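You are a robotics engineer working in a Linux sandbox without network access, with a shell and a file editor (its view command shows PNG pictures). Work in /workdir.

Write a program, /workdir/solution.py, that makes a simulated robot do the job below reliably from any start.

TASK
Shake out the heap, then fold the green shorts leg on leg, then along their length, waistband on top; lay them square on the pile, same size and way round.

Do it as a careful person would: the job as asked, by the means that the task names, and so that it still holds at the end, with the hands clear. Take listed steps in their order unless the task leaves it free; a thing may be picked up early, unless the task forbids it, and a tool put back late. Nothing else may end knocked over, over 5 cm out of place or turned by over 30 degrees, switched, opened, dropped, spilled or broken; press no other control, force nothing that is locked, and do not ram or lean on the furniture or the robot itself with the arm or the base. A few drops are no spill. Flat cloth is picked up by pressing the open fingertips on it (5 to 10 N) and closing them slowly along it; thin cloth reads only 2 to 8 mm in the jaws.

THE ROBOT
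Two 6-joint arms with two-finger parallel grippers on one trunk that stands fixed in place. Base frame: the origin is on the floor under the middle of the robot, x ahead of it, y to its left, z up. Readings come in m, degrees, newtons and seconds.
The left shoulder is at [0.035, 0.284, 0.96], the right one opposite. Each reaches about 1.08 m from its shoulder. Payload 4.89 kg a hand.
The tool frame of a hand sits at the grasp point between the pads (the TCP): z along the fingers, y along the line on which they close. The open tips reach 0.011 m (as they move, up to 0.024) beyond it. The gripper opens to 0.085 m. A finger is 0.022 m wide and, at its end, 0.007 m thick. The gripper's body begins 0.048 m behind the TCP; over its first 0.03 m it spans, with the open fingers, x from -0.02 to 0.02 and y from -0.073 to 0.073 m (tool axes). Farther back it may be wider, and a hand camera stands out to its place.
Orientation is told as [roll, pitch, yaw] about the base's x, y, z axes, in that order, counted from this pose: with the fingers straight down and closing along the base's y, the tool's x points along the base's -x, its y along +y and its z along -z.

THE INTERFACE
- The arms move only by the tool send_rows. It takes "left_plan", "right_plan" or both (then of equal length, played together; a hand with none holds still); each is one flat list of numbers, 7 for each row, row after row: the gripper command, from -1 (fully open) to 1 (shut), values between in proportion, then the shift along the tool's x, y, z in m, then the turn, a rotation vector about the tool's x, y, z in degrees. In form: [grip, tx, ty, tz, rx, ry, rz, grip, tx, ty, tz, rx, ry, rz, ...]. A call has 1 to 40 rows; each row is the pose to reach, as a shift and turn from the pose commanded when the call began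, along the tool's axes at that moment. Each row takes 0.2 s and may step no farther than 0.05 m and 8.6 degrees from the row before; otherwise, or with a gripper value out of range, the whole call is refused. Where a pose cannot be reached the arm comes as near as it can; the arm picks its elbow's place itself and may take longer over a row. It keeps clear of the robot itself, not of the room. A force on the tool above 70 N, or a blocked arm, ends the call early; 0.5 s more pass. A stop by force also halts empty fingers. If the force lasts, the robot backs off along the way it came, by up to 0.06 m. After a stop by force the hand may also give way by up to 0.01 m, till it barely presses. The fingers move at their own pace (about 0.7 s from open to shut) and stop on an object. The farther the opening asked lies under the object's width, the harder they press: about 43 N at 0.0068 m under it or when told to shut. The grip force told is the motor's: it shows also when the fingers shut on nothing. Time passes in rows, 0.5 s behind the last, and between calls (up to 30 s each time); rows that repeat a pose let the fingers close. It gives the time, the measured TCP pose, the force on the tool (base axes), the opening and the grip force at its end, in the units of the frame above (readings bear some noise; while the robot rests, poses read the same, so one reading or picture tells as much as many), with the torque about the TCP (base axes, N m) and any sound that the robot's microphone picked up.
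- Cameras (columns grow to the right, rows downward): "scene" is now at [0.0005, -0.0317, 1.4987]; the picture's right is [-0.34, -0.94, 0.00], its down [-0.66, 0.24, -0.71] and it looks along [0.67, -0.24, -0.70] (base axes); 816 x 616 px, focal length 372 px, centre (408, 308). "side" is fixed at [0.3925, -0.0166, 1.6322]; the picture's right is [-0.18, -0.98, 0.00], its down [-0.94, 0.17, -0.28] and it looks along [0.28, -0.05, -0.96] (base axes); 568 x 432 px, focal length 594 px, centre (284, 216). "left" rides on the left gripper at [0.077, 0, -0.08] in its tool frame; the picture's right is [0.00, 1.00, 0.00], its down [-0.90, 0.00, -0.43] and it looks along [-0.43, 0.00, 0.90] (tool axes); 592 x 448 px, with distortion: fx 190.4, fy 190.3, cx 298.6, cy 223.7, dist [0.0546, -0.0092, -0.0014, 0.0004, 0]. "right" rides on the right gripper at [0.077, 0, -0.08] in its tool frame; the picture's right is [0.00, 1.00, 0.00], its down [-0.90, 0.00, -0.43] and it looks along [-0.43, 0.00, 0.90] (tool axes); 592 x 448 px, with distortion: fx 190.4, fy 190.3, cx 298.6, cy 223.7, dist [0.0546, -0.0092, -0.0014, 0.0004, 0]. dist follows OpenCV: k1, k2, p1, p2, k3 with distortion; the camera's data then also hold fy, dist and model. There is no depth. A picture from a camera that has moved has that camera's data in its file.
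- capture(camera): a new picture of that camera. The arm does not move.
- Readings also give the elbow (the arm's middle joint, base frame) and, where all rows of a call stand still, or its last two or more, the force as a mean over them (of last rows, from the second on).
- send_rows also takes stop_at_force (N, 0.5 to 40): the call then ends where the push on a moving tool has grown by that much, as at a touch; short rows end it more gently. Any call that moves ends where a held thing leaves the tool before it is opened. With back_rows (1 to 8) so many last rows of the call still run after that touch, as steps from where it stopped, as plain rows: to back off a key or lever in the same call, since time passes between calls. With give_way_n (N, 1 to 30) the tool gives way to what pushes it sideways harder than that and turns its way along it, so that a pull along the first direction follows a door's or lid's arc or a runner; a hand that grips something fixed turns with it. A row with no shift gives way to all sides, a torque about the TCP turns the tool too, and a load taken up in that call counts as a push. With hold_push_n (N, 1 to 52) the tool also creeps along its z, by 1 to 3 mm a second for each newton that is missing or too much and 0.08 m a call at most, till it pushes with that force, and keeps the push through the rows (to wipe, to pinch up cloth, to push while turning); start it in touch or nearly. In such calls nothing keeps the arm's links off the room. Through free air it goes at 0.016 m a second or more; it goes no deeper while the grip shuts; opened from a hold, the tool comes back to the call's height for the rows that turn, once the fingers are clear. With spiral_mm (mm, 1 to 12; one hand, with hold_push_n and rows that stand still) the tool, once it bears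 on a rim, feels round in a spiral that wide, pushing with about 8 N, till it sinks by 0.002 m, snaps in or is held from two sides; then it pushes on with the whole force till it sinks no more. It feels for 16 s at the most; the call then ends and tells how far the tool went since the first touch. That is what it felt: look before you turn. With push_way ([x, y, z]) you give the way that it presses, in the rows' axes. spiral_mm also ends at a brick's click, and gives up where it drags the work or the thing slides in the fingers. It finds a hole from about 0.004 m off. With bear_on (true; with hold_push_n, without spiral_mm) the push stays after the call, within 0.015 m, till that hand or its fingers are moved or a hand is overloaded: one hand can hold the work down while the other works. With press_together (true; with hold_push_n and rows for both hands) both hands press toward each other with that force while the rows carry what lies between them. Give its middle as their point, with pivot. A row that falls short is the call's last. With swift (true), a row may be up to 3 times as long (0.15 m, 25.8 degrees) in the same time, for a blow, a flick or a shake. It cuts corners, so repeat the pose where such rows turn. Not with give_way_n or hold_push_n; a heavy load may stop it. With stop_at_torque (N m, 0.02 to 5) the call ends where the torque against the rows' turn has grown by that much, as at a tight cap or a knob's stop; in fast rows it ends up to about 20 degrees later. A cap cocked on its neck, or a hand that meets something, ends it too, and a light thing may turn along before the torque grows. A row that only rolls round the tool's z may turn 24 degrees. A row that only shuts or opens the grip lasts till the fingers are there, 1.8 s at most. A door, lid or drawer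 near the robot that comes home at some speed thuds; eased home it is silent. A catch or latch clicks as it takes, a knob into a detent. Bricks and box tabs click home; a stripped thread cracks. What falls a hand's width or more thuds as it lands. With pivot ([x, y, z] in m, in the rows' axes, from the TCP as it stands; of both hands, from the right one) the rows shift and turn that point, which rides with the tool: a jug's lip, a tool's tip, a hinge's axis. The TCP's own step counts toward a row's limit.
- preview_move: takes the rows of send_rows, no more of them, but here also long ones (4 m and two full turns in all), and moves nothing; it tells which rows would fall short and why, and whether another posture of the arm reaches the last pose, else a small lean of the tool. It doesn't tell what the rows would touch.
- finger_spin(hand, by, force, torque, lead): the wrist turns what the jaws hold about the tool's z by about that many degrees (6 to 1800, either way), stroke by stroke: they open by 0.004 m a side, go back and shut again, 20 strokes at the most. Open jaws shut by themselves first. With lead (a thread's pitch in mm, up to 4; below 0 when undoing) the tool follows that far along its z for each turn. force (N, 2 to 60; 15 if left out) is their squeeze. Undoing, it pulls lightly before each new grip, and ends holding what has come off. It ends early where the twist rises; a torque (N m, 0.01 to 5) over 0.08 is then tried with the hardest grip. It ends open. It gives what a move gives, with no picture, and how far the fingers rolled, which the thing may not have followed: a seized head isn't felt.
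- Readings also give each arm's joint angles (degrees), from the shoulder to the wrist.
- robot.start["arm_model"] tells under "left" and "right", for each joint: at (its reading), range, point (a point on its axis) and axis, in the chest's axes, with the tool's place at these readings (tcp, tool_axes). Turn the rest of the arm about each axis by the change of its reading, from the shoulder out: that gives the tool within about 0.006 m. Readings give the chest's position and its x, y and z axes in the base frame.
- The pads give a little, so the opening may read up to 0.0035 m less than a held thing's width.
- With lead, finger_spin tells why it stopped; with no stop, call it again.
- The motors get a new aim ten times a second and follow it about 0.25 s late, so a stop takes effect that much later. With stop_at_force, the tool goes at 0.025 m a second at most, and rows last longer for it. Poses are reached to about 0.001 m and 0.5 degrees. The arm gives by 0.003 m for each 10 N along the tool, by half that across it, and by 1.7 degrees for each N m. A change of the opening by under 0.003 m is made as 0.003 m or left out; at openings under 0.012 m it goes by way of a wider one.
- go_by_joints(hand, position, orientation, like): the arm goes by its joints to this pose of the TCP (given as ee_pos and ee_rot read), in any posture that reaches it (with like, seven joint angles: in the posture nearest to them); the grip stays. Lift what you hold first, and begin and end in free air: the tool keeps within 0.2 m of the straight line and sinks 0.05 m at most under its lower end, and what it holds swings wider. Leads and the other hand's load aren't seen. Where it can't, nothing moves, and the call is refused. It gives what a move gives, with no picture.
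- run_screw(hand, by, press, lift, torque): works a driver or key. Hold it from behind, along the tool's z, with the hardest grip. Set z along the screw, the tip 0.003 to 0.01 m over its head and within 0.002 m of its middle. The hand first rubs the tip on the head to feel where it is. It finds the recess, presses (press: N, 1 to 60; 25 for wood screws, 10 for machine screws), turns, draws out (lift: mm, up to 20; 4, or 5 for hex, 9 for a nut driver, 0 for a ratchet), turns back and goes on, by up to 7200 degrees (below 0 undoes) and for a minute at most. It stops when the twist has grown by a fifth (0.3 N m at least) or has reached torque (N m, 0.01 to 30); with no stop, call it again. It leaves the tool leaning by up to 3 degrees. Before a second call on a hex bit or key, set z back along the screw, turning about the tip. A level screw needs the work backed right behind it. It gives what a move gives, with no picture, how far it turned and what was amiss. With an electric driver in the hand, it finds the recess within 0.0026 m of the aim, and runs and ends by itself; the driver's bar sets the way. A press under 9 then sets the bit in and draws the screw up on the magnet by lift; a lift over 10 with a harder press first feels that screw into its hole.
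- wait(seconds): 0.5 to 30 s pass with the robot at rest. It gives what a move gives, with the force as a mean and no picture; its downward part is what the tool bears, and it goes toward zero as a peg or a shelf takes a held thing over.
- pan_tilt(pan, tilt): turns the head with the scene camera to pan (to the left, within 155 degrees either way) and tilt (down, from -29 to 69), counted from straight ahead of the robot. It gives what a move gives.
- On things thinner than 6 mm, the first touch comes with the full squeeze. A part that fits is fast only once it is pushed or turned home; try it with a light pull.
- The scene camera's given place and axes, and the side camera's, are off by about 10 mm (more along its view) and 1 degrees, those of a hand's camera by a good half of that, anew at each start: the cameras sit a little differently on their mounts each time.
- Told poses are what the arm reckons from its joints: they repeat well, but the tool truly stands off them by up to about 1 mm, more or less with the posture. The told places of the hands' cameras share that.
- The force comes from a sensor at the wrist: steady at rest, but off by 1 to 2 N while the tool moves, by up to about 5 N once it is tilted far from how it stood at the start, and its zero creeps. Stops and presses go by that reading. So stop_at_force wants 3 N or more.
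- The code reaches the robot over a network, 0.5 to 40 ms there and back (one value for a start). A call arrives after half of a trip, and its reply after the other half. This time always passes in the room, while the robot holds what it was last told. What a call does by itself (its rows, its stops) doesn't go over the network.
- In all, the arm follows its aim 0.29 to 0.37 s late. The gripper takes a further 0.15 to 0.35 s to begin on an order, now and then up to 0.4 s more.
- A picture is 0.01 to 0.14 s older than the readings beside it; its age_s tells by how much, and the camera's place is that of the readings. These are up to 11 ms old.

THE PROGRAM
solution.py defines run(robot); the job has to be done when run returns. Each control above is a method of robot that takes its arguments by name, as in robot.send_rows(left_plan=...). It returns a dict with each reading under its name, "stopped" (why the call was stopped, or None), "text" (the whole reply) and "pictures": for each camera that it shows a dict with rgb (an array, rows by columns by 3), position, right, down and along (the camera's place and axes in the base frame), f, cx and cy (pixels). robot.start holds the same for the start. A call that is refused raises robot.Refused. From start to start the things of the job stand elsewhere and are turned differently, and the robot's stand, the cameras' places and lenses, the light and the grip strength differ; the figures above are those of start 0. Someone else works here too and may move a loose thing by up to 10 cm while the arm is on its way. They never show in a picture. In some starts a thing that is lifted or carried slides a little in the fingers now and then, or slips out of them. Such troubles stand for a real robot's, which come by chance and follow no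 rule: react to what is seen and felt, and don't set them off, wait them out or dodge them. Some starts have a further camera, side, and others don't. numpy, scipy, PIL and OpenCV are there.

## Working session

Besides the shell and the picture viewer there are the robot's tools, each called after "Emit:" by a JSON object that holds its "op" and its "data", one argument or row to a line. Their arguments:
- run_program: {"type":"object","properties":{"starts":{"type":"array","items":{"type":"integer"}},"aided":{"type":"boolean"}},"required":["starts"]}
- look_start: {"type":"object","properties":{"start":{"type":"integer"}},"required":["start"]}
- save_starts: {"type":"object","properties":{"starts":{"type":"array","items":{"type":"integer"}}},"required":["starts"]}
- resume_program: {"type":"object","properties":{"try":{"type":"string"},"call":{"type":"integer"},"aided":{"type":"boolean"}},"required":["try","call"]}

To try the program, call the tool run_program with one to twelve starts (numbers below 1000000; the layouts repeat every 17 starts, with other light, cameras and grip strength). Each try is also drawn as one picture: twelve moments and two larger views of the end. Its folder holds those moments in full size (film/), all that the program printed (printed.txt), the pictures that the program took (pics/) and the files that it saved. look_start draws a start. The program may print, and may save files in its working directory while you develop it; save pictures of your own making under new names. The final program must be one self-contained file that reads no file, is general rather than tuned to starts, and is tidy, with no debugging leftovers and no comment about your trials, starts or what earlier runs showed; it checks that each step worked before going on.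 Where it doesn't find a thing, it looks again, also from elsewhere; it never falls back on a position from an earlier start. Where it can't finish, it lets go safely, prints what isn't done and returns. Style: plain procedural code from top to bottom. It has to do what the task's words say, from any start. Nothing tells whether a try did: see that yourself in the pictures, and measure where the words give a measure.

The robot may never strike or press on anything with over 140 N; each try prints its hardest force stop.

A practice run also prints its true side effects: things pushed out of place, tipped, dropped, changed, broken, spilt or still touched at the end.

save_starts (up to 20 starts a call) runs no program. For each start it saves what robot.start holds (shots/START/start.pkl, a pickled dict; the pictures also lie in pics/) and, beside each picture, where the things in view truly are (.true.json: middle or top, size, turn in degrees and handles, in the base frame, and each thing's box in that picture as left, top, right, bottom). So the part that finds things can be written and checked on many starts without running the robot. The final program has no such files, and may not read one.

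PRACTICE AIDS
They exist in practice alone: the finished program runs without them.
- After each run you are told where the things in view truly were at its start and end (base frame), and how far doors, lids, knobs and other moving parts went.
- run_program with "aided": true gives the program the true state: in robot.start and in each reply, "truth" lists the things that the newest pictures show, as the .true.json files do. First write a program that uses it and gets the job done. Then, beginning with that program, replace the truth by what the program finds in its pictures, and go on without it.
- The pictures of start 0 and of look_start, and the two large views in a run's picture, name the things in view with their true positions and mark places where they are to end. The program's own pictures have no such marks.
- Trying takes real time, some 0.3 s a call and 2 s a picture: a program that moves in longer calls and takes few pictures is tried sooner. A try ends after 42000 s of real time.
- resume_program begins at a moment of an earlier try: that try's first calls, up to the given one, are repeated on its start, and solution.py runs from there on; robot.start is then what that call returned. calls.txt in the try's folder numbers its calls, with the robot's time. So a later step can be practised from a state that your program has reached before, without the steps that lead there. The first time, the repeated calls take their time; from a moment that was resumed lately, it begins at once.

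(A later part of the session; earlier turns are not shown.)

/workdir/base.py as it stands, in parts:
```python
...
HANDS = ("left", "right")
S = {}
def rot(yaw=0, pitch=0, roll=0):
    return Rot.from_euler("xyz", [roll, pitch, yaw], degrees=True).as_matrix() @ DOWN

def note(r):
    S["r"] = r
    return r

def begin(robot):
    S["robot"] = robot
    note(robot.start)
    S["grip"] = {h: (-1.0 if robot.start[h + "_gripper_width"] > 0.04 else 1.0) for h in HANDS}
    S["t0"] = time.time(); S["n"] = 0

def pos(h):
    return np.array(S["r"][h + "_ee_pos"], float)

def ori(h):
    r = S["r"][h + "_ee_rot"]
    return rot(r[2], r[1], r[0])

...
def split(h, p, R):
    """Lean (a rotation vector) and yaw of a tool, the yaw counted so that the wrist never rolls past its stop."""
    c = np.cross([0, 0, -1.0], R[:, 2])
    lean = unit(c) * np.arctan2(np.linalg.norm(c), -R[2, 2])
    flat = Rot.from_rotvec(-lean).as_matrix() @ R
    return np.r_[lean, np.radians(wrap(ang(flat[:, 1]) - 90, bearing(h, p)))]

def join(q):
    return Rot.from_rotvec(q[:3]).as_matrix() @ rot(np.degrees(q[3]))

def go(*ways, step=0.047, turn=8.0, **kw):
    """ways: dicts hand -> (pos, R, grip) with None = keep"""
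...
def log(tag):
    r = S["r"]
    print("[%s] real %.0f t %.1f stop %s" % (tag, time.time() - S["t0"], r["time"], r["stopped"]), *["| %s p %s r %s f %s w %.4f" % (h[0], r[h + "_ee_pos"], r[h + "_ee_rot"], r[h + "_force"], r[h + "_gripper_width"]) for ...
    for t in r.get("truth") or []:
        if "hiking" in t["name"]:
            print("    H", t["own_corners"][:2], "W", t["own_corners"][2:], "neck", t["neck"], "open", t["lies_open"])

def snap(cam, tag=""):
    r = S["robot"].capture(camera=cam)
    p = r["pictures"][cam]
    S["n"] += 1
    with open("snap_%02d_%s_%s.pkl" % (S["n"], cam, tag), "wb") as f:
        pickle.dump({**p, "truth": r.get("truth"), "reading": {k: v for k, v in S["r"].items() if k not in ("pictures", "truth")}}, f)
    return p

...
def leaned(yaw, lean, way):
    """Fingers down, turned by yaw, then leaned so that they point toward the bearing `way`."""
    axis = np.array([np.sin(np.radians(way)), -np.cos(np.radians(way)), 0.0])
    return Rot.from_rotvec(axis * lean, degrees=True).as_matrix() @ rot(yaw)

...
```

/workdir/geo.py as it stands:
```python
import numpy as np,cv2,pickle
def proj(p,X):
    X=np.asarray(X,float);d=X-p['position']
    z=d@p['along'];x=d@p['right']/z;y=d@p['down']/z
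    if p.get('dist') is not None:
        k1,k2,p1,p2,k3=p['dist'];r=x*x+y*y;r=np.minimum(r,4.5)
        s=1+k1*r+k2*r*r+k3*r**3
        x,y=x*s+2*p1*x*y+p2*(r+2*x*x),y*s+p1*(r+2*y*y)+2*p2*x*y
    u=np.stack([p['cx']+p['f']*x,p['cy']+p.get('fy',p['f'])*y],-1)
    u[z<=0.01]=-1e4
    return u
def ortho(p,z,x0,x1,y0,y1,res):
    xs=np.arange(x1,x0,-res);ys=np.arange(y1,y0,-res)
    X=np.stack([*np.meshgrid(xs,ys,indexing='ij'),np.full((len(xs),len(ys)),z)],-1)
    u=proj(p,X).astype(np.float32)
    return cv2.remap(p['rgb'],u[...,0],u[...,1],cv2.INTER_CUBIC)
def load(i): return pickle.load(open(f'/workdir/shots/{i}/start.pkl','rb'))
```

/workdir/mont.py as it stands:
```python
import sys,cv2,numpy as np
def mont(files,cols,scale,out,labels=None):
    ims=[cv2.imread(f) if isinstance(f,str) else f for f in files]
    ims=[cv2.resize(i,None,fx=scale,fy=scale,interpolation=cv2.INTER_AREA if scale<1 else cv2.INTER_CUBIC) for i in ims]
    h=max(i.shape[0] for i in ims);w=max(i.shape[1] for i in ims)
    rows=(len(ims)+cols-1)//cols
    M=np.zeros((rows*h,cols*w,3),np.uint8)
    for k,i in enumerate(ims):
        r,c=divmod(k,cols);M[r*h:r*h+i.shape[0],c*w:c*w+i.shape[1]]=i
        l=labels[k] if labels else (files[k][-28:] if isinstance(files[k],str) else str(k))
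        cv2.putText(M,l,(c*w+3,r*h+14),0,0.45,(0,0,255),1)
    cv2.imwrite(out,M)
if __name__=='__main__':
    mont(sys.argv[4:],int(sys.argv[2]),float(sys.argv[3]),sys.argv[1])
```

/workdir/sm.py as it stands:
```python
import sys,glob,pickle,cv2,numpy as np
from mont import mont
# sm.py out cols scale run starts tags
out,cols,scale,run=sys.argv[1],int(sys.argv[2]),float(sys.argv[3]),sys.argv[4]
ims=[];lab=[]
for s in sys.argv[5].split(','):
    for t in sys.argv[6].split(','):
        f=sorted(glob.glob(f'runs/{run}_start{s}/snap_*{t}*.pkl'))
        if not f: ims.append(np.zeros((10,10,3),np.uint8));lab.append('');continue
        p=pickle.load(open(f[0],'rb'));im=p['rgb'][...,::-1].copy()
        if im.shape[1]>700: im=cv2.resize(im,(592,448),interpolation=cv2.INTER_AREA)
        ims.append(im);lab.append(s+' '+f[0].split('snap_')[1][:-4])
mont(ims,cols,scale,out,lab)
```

View /workdir/tmp/a.png

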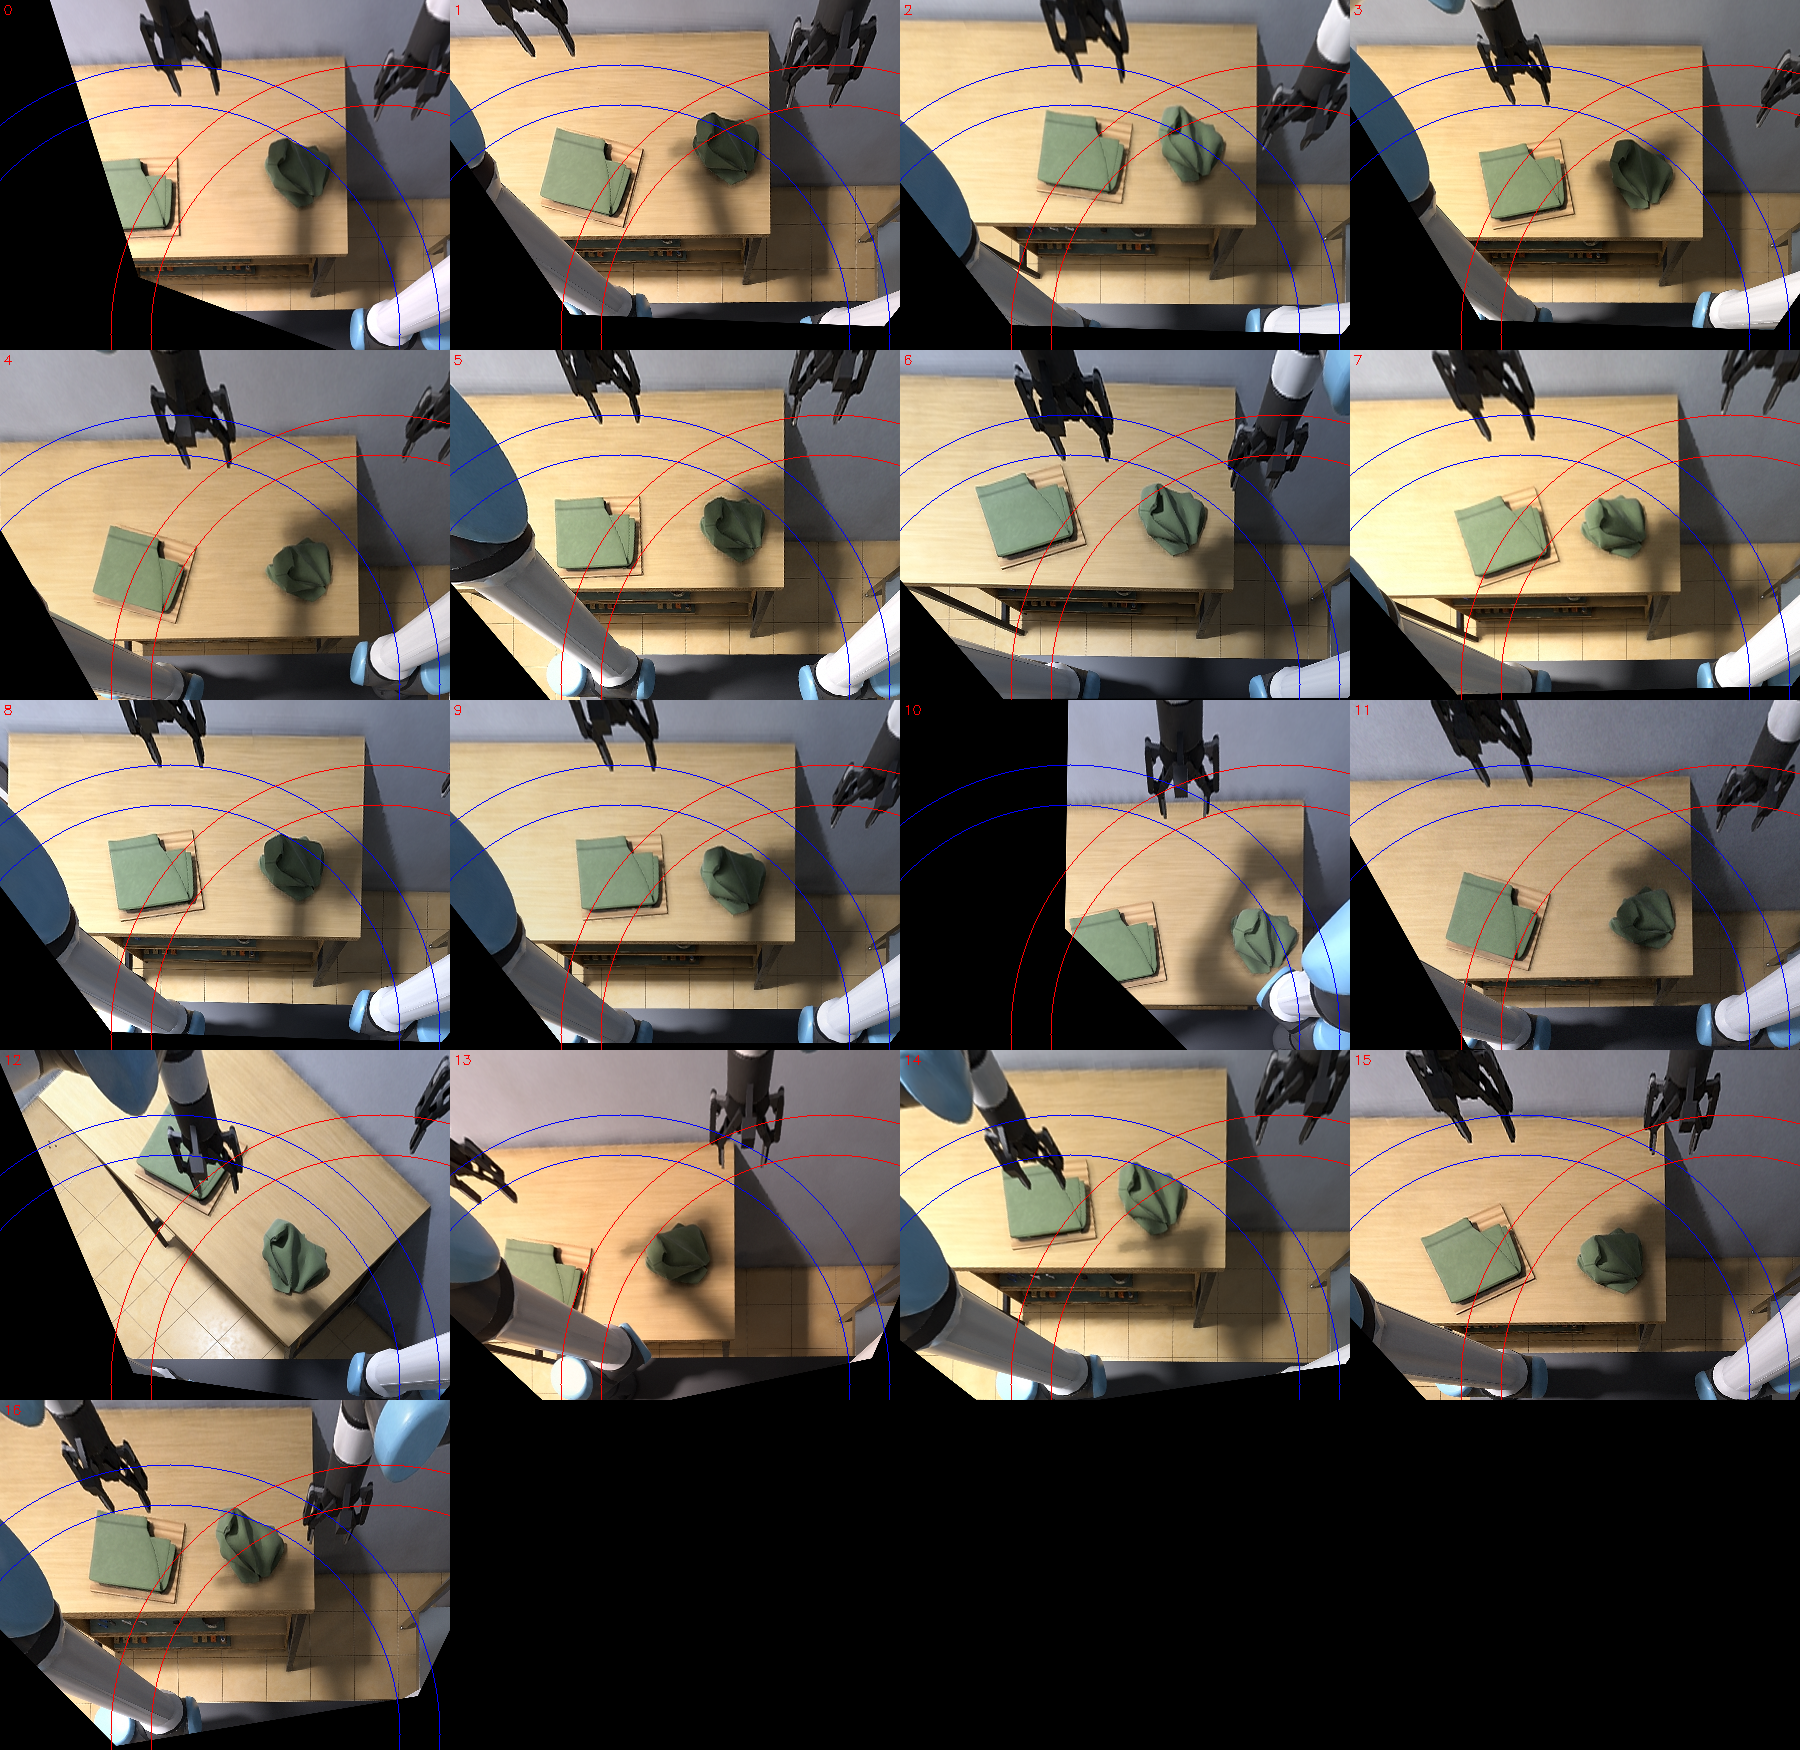

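```bash
cd /workdir; cat > e4.py <<'E'

def probe(h, p, R):
    p0, R0 = pos(h), ori(h)
    q0 = np.r_[p0, split(h, p0, R0)]; q1 = np.r_[p, split(h, p, R)]
    rows = []
    for q in np.linspace(q0, q1, 7)[1:]:
        rows += [-1.0, *(R0.T @ (q[:3] - p0)), *Rot.from_matrix(R0.T @ join(q[3:])).as_rotvec(degrees=True)]
    try:
        return S["robot"].preview_move(**{h + "_plan": [float(v) for v in rows]})
    except Exception as e:
        return {"text": repr(e)}

def run(robot):
    begin(robot)
    f = open("log.txt", "w")
    go({"left": ([0.6, 0.35, 1.25], rot(0, 5)), "right": ([0.6, -0.2, 1.25], rot(0, 5))})
    snap("left", "survey"); snap("right", "survey")
    note(robot.pan_tilt(pan=0, tilt=40))
    snap("scene", "survey")
    print(robot.start["head pan, tilt"], S["r"]["text"], file=f)
    if abs(robot.start["head pan, tilt"][0]) > 0:
        go({"left": ([0.55, 0.45, 1.05], rot(-45)), "right": ([0.55, -0.45, 1.05], rot(45))})
        snap("scene", "parked")
        for x in (0.3, 0.35, 0.4, 0.45, 0.5):
            for y in (-0.3, -0.1, 0.1, 0.3):
                for name, R in (("v", rot(90)), ("f25", leaned(90, 25, 0)), ("f45", leaned(90, 45, 0)), ("o20", leaned(90, 20, 90))):
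                    r = probe("right", np.array([x, y, 0.77]), R)
                    print(x, y, name, r["text"].replace("\n", " | ")[:300], file=f, flush=True)
        print(r.keys(), file=f)
    f.close()
E
cat base.py e4.py > solution.py
```

```text
(no output)
```

Emit:
{"op": "run_program", "data": {
  "starts": [27,29,30,31,33,19],
  "aided": true
}}

```text
start 27: the program ran to its end; ended at 11 s after 87 calls; force stops 0; side effects: none; picture: runs/007_start27/film.png
truly, at the start (base frame, m): green hiking shorts middle [0.449, -0.303, 0.773], its own corners (two of the hem, then the upper outer ends) [[0.41, -0.275, 0.741], [0.367, -0.385, 0.741], [0.461, -0.442, 0.745], [0.545, -0.316, 0.743]], the middle of its top edge [0.438, -0.382, 0.741], 19% lying open
truly, at the end (base frame, m): green hiking shorts middle [0.449, -0.303, 0.773], its own corners (two of the hem, then the upper outer ends) [[0.41, -0.275, 0.741], [0.367, -0.385, 0.741], [0.461, -0.442, 0.745], [0.545, -0.316, 0.743]], the middle of its top edge [0.438, -0.382, 0.741], 19% lying open; folded green shorts middle [0.414, 0.241, 0.773], turned -78.0 degrees; folded green shorts middle [0.409, 0.246, 0.757], turned -81.0 degrees; pile board middle [0.416, 0.247, 0.744], turned -79.0 degrees

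start 29: the program ran to its end; ended at 6 s after 87 calls; force stops 0; side effects: none; picture: runs/007_start29/film.png
truly, at the start (base frame, m): green hiking shorts middle [0.569, -0.062, 0.773], its own corners (two of the hem, then the upper outer ends) [[0.544, -0.021, 0.741], [0.462, -0.105, 0.741], [0.526, -0.194, 0.745], [0.652, -0.111, 0.743]], the middle of its top edge [0.528, -0.13, 0.741], 18% lying open
truly, at the end (base frame, m): green hiking shorts middle [0.569, -0.062, 0.773], its own corners (two of the hem, then the upper outer ends) [[0.544, -0.021, 0.741], [0.462, -0.105, 0.741], [0.526, -0.194, 0.745], [0.652, -0.111, 0.743]], the middle of its top edge [0.528, -0.13, 0.741], 18% lying open

start 30: the program ran to its end; ended at 7 s after 87 calls; force stops 0; side effects: none; picture: runs/007_start30/film.png
truly, at the start (base frame, m): green hiking shorts middle [0.573, 0.204, 0.773], its own corners (two of the hem, then the upper outer ends) [[0.525, 0.194, 0.741], [0.578, 0.089, 0.741], [0.684, 0.121, 0.745], [0.646, 0.267, 0.743]], the middle of its top edge [0.624, 0.143, 0.741], 19% lying open; folded green shorts middle [0.488, 0.74, 0.773], turned -98.0 degrees; pile board middle [0.493, 0.745, 0.744], turned -99.0 degrees; folded green shorts middle [0.483, 0.748, 0.757], turned -101.0 degrees
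truly, at the end (base frame, m): green hiking shorts middle [0.573, 0.204, 0.773], its own corners (two of the hem, then the upper outer ends) [[0.525, 0.194, 0.741], [0.578, 0.089, 0.741], [0.684, 0.121, 0.745], [0.646, 0.267, 0.743]], the middle of its top edge [0.624, 0.143, 0.741], 19% lying open; folded green shorts middle [0.488, 0.74, 0.773], turned -98.0 degrees; pile board middle [0.493, 0.745, 0.744], turned -99.0 degrees; folded green shorts middle [0.483, 0.748, 0.757], turned -101.0 degrees

start 31: the program ran to its end; ended at 7 s after 87 calls; force stops 0; side effects: none; picture: runs/007_start31/film.png
truly, at the start (base frame, m): green hiking shorts middle [0.802, 0.126, 0.773], its own corners (two of the hem, then the upper outer ends) [[0.757, 0.144, 0.741], [0.743, 0.027, 0.741], [0.849, -0.004, 0.745], [0.898, 0.138, 0.743]], the middle of its top edge [0.811, 0.047, 0.741], 19% lying open; folded green shorts middle [0.793, 0.517, 0.773], turned -81.0 degrees; folded green shorts middle [0.787, 0.52, 0.757], turned -84.0 degrees; pile board middle [0.796, 0.523, 0.744], turned -82.0 degrees
truly, at the end (base frame, m): green hiking shorts middle [0.802, 0.126, 0.773], its own corners (two of the hem, then the upper outer ends) [[0.757, 0.144, 0.741], [0.743, 0.027, 0.741], [0.849, -0.004, 0.745], [0.898, 0.138, 0.743]], the middle of its top edge [0.811, 0.047, 0.741], 19% lying open; folded green shorts middle [0.793, 0.517, 0.773], turned -81.0 degrees; folded green shorts middle [0.787, 0.52, 0.757], turned -84.0 degrees; pile board middle [0.796, 0.523, 0.744], turned -82.0 degrees

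start 33: the program ran to its end; ended at 5 s after 87 calls; force stops 0; side effects: none; picture: runs/007_start33/film.png
truly, at the start (base frame, m): green hiking shorts middle [0.781, 0.09, 0.773], its own corners (two of the hem, then the upper outer ends) [[0.741, 0.118, 0.741], [0.699, 0.008, 0.741], [0.793, -0.049, 0.745], [0.877, 0.077, 0.743]], the middle of its top edge [0.77, 0.011, 0.741], 19% lying open; folded green shorts middle [0.754, 0.522, 0.773], turned -98.0 degrees; folded green shorts middle [0.749, 0.53, 0.757], turned -100.0 degrees; pile board middle [0.759, 0.526, 0.744], turned -99.0 degrees
truly, at the end (base frame, m): green hiking shorts middle [0.781, 0.09, 0.773], its own corners (two of the hem, then the upper outer ends) [[0.741, 0.118, 0.741], [0.699, 0.008, 0.741], [0.793, -0.049, 0.745], [0.877, 0.077, 0.743]], the middle of its top edge [0.77, 0.011, 0.741], 19% lying open; folded green shorts middle [0.754, 0.522, 0.773], turned -98.0 degrees; folded green shorts middle [0.749, 0.53, 0.757], turned -100.0 degrees; pile board middle [0.759, 0.526, 0.744], turned -99.0 degrees

start 19: the program ran to its end; ended at 8 s after 87 calls; force stops 0; side effects: none; picture: runs/007_start19/film.png
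truly, at the start (base frame, m): green hiking shorts middle [0.792, -0.047, 0.773], its own corners (two of the hem, then the upper outer ends) [[0.751, -0.02, 0.741], [0.713, -0.131, 0.741], [0.809, -0.185, 0.745], [0.888, -0.056, 0.743]], the middle of its top edge [0.783, -0.126, 0.741], 19% lying open; folded green shorts middle [0.751, 0.352, 0.773], turned -97.0 degrees; folded green shorts middle [0.744, 0.359, 0.757], turned -99.0 degrees; pile board middle [0.755, 0.357, 0.744], turned -98.0 degrees
truly, at the end (base frame, m): green hiking shorts middle [0.792, -0.047, 0.773], its own corners (two of the hem, then the upper outer ends) [[0.751, -0.02, 0.741], [0.713, -0.131, 0.741], [0.809, -0.185, 0.745], [0.888, -0.056, 0.743]], the middle of its top edge [0.783, -0.126, 0.741], 19% lying open; folded green shorts middle [0.751, 0.352, 0.773], turned -97.0 degrees; folded green shorts middle [0.744, 0.359, 0.757], turned -99.0 degrees; pile board middle [0.755, 0.357, 0.744], turned -98.0 degrees
```

```bash
cd /workdir; grep -E '^0\.' runs/007_start19/log.txt | cut -c1-260 | awk '{k=$0; sub(/^[^ ]+ [^ ]+ [^ ]+ /,"",k); print $1,$2,$3,substr(k,1,170)}' | (head -4; echo ...; grep -v -i "all .* rows" | head -40); for s in 27 29 30 31 33 19; do cmp runs/007_start19/log.txt runs/007_start$s/log.txt >/dev/null; grep -c -i short runs/007_start$s/log.txt; done
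python3 sm.py tmp/a.png 4 0.8 007 27,29,30,31 01_,02_,03_,04_
```

```text
0.3 -0.3 v right hand would fall short: row 6 (row 6: the arm would meet the robot's body; short by 0.01 m and 1.0 degrees; no clear posture reaches the last pose from here; it does
0.3 -0.3 f25 right hand would fall short: row 5, 6 (row 5: the arm would meet the robot's body; short by 0.053 m and 7.0 degrees; no clear posture reaches the last pose from here; it 
0.3 -0.3 f45 right hand would fall short: row 4, 5, 6 (row 4: the arm would meet the robot's body; short by 0.034 m and 5.0 degrees; no clear posture reaches the last pose from here; 
0.3 -0.3 o20 right hand would fall short: row 6 (row 6: the arm would meet the robot's body; short by 0.039 m and 5.0 degrees; another posture of the arm reaches the last pose)
...
13
13
13
13
13
13
```

View /workdir/tmp/a.png

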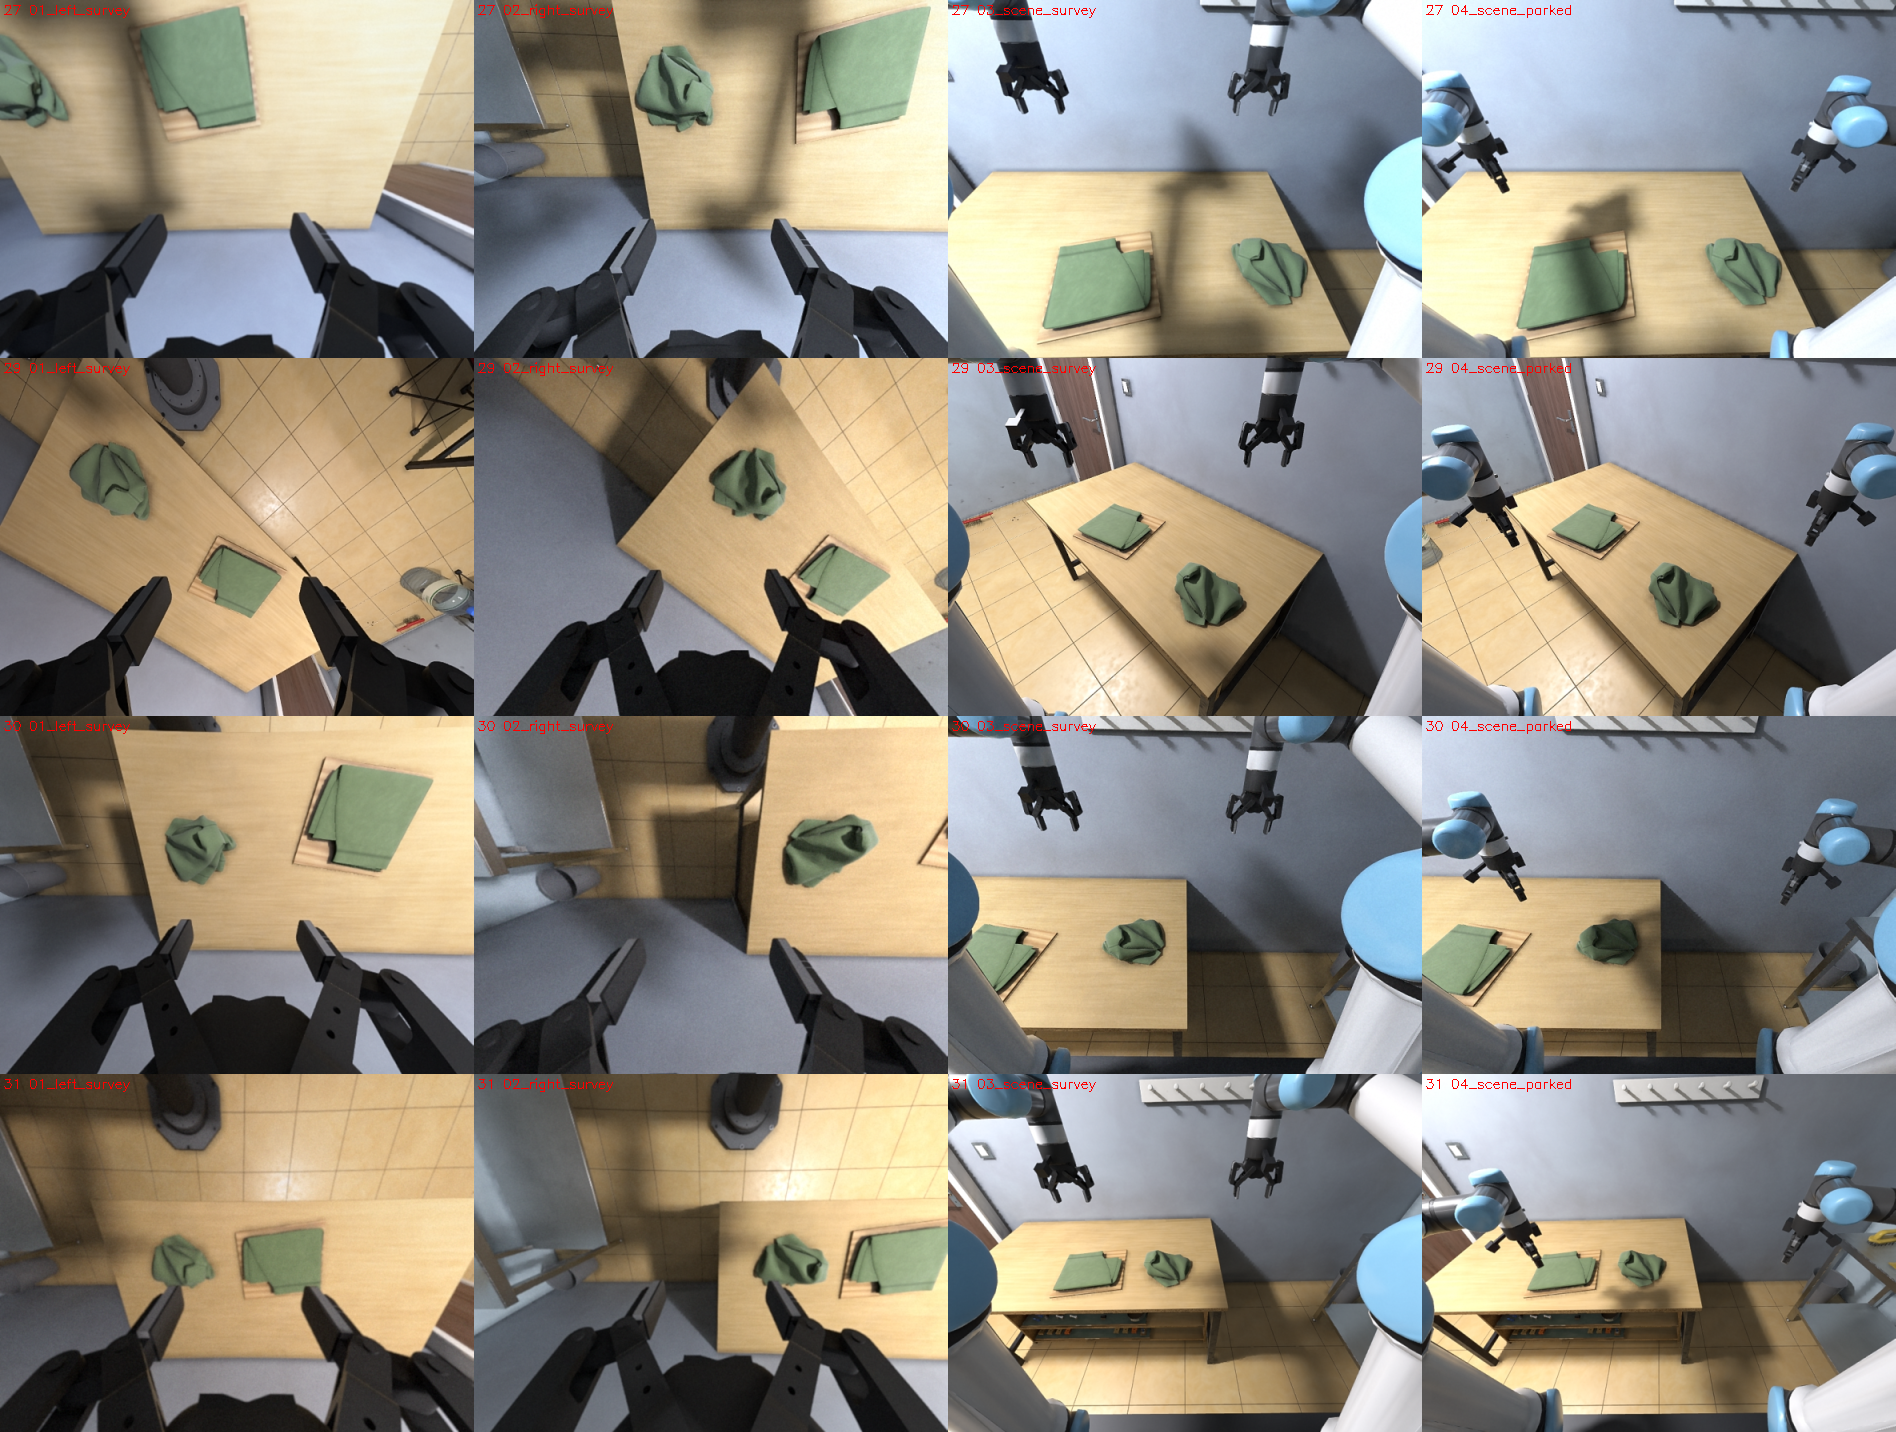

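```bash
cd /workdir; grep -E '^0\.' runs/007_start19/log.txt | grep -i short | cut -c1-330 | sed 's/right hand would fall short//; s/the arm would meet the robot.s body/BODY/g' | cut -c1-150; grep -E '^0\.5 0.3 ' runs/007_start19/log.txt | cut -c1-200 | head -2; tail -1 runs/007_start19/log.txt
python3 - <<'E'
import pickle,glob,numpy as np
from base import *
for i in range(17):
    s=pickle.load(open(f'shots/{i}/start.pkl','rb'))
    o=[]
    for h in HANDS:
        p=s['pictures'][h];r=s[h+'_ee_rot'];R=rot(r[2],r[1],r[0]);P=np.array(s[h+'_ee_pos'])
        o.append((round(p['f']),(R.T@(p['position']-P)).round(3).tolist(),(R.T@p['along']).round(2).tolist(),p['rgb'].shape[:2]))
    print(i,o,round(s['pictures']['scene']['f']),s['pictures']['scene']['position'].round(2), s['pictures']['scene'].get('dist'))
E
```

```text
0.3 -0.3 v : row 6 (row 6: BODY; short by 0.01 m and 1.0 degrees; no clear posture reaches the last pose from here; it does with the tool turned by [0
0.3 -0.3 f25 : row 5, 6 (row 5: BODY; short by 0.053 m and 7.0 degrees; no clear posture reaches the last pose from here; it does with the tool turned
0.3 -0.3 f45 : row 4, 5, 6 (row 4: BODY; short by 0.034 m and 5.0 degrees; no clear posture reaches the last pose from here; it does with the tool tur
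0.3 -0.3 o20 : row 6 (row 6: BODY; short by 0.039 m and 5.0 degrees; another posture of the arm reaches the last pose)
0.3 0.3 f25 : row 6 (row 6: the arm would meet the other arm; short by 0.065 m and 4.0 degrees; no clear posture reaches the last pose from here; it d
0.3 0.3 f45 : row 6 (row 6: the arm would meet the other arm; short by 0.129 m and 10.0 degrees; no clear posture reaches the last pose from here; it 
0.35 -0.3 f25 : row 5, 6 (row 5: BODY; short by 0.018 m and 3.0 degrees; another posture of the arm reaches the last pose)
0.35 -0.3 f45 : row 4, 5, 6 (row 4: BODY; short by 0.012 m and 2.0 degrees; no clear posture reaches the last pose from here; it does with the tool tu
0.35 0.3 f45 : row 6 (row 6: the arm would meet the other arm; short by 0.099 m and 8.0 degrees; no clear posture reaches the last pose from here; it 
0.4 -0.3 f25 : row 6 (row 6: BODY; short by 0.027 m and 4.0 degrees; no clear posture reaches the last pose from here; it does with the tool turned by
0.4 -0.3 f45 : row 5, 6 (row 5: BODY; short by 0.045 m and 8.0 degrees; another posture of the arm reaches the last pose)
0.4 0.3 f45 : row 6 (row 6: the arm would meet the other arm; short by 0.047 m and 4.0 degrees; no clear posture reaches the last pose from here; it d
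0.45 -0.3 f45 : row 6 (row 6: BODY; short by 0.023 m and 4.0 degrees; no clear posture reaches the last pose from here; it does with the tool turned b
0.5 0.3 v every row is in reach
0.5 0.3 f25 every row is in reach
dict_keys(['stopped', 'text', 'every row is in reach', 'truth', 'pictures'])
0 [(190, [0.077, -0.0, -0.081], [-0.43, 0.0, 0.9], (448, 592)), (190, [0.077, -0.0, -0.081], [-0.43, 0.0, 0.9], (448, 592))] 372 [ 0.   -0.03  1.5 ] None
1 [(190, [0.076, 0.0, -0.081], [-0.43, -0.0, 0.9], (448, 592)), (190, [0.077, 0.001, -0.081], [-0.43, -0.0, 0.9], (448, 592))] 395 [ 0.01 -0.    1.5 ] None
2 [(190, [0.077, 0.0, -0.081], [-0.43, -0.0, 0.9], (448, 592)), (190, [0.078, 0.0, -0.081], [-0.43, -0.0, 0.9], (448, 592))] 358 [ 0.01 -0.    1.5 ] None
3 [(190, [0.078, -0.0, -0.081], [-0.43, 0.0, 0.9], (448, 592)), (190, [0.077, -0.001, -0.081], [-0.43, 0.0, 0.9], (448, 592))] 422 [ 0.01 -0.    1.49] None
4 [(190, [0.077, -0.001, -0.081], [-0.43, 0.0, 0.9], (448, 592)), (190, [0.076, 0.0, -0.081], [-0.43, 0.0, 0.9], (448, 592))] 307 [-0.   -0.01  1.49] None
5 [(190, [0.076, 0.0, -0.081], [-0.43, 0.0, 0.9], (448, 592)), (190, [0.077, 0.0, -0.081], [-0.43, 0.0, 0.9], (448, 592))] 318 [ 0.  -0.   1.5] None
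6 [(190, [0.076, 0.0, -0.081], [-0.43, -0.0, 0.9], (448, 592)), (190, [0.077, 0.0, -0.081], [-0.43, -0.0, 0.9], (448, 592))] 326 [0.  0.  1.5] None
7 [(190, [0.076, 0.0, -0.081], [-0.43, -0.0, 0.9], (448, 592)), (190, [0.077, 0.0, -0.081], [-0.43, 0.0, 0.9], (448, 592))] 346 [0.01 0.   1.5 ] None
8 [(190, [0.078, 0.0, -0.081], [-0.43, 0.0, 0.9], (448, 592)), (190, [0.077, -0.0, -0.081], [-0.43, 0.0, 0.9], (448, 592))] 353 [ 0.01 -0.    1.5 ] None
9 [(190, [0.077, 0.0, -0.081], [-0.43, -0.0, 0.9], (448, 592)), (190, [0.077, -0.0, -0.081], [-0.43, -0.0, 0.9], (448, 592))] 353 [0.  0.  1.5] None
10 [(190, [0.077, -0.001, -0.081], [-0.43, 0.0, 0.9], (448, 592)), (190, [0.077, -0.0, -0.081], [-0.43, 0.0, 0.9], (448, 592))] 304 [-0.02 -0.07  1.5 ] None
11 [(190, [0.077, 0.001, -0.081], [-0.43, -0.0, 0.9], (448, 592)), (190, [0.078, -0.0, -0.081], [-0.43, -0.0, 0.9], (448, 592))] 374 [-0.   -0.01  1.49] None
12 [(190, [0.077, -0.001, -0.081], [-0.43, 0.0, 0.9], (448, 592)), (190, [0.077, -0.0, -0.081], [-0.43, 0.0, 0.9], (448, 592))] 417 [-0.   -0.01  1.49] None
13 [(190, [0.077, -0.0, -0.081], [-0.43, 0.0, 0.9], (448, 592)), (190, [0.077, 0.0, -0.081], [-0.43, 0.0, 0.9], (448, 592))] 384 [0.   0.02 1.49] None
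14 [(190, [0.077, 0.0, -0.081], [-0.43, 0.0, 0.9], (448, 592)), (190, [0.077, 0.0, -0.081], [-0.43, 0.0, 0.9], (448, 592))] 314 [0.01 0.01 1.5 ] None
15 [(190, [0.077, 0.001, -0.081], [-0.43, 0.0, 0.9], (448, 592)), (190, [0.077, -0.0, -0.081], [-0.43, -0.0, 0.9], (448, 592))] 330 [-0.    0.01  1.49] None
16 [(190, [0.077, 0.0, -0.081], [-0.43, 0.0, 0.9], (448, 592)), (190, [0.078, -0.001, -0.081], [-0.43, 0.0, 0.9], (448, 592))] 410 [0.01 0.02 1.5 ] None
```

```bash
cd /workdir; cat > tmp/cal.py <<'E'
import sys;sys.path.insert(0,'/workdir')
import pickle,glob,numpy as np,cv2
from base import *
from mont import mont
fs=sorted(glob.glob('runs/00[67]_start*/snap_0[12]_*survey.pkl'))
ims=[]
for f in fs[:24:2]+fs[-4:]:
    p=pickle.load(open(f,'rb'))
    ims.append(p['rgb'][225:345,150:450,::-1].copy())
mont(ims,4,1.6,'tmp/a.png')
E
python3 tmp/cal.py
```

```text
(no output)
```

View /workdir/tmp/a.png

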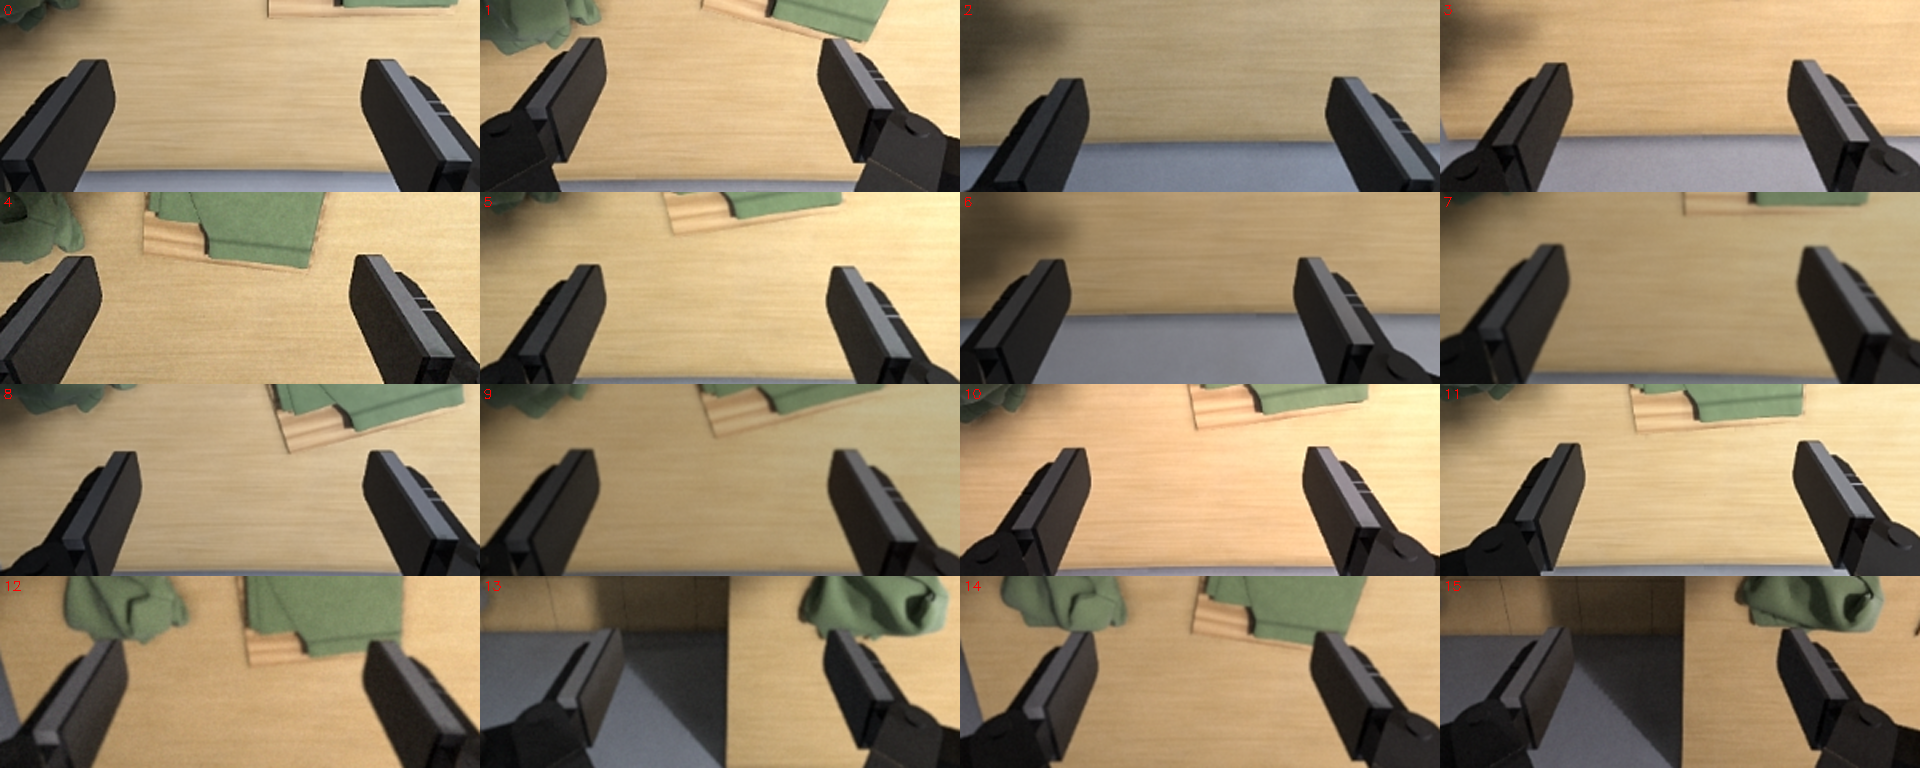

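```bash
cd /workdir; cat > tmp/o.py <<'E'
import sys;sys.path.insert(0,'/workdir')
import pickle,numpy as np,cv2,glob
from geo import *
from mont import mont
ims=[]
for f,b in (('runs/006_start0/snap_13_left_hemlaid.pkl',(0.5,1.0,-0.3,0.4)),('runs/006_start4/snap_13_left_hemlaid.pkl',(0.3,0.8,-0.3,0.4)),('runs/006_start4/snap_20_right_flat.pkl',(0.28,0.78,-0.35,0.35))):
    p=pickle.load(open(f,'rb'))
    im=ortho(p,.745,*b,0.001)
    g=np.log(im.astype(np.float32).mean(-1)+4)
    r=cv2.GaussianBlur(g,(0,0),2)-cv2.GaussianBlur(g,(0,0),6)
    ims+=[im[...,::-1].copy(),np.repeat(np.clip(128+r*1500,0,255).astype(np.uint8)[...,None],3,2)]
mont(ims,2,0.9,'tmp/a.png')
E
python3 tmp/o.py
```

```text
(no output)
```

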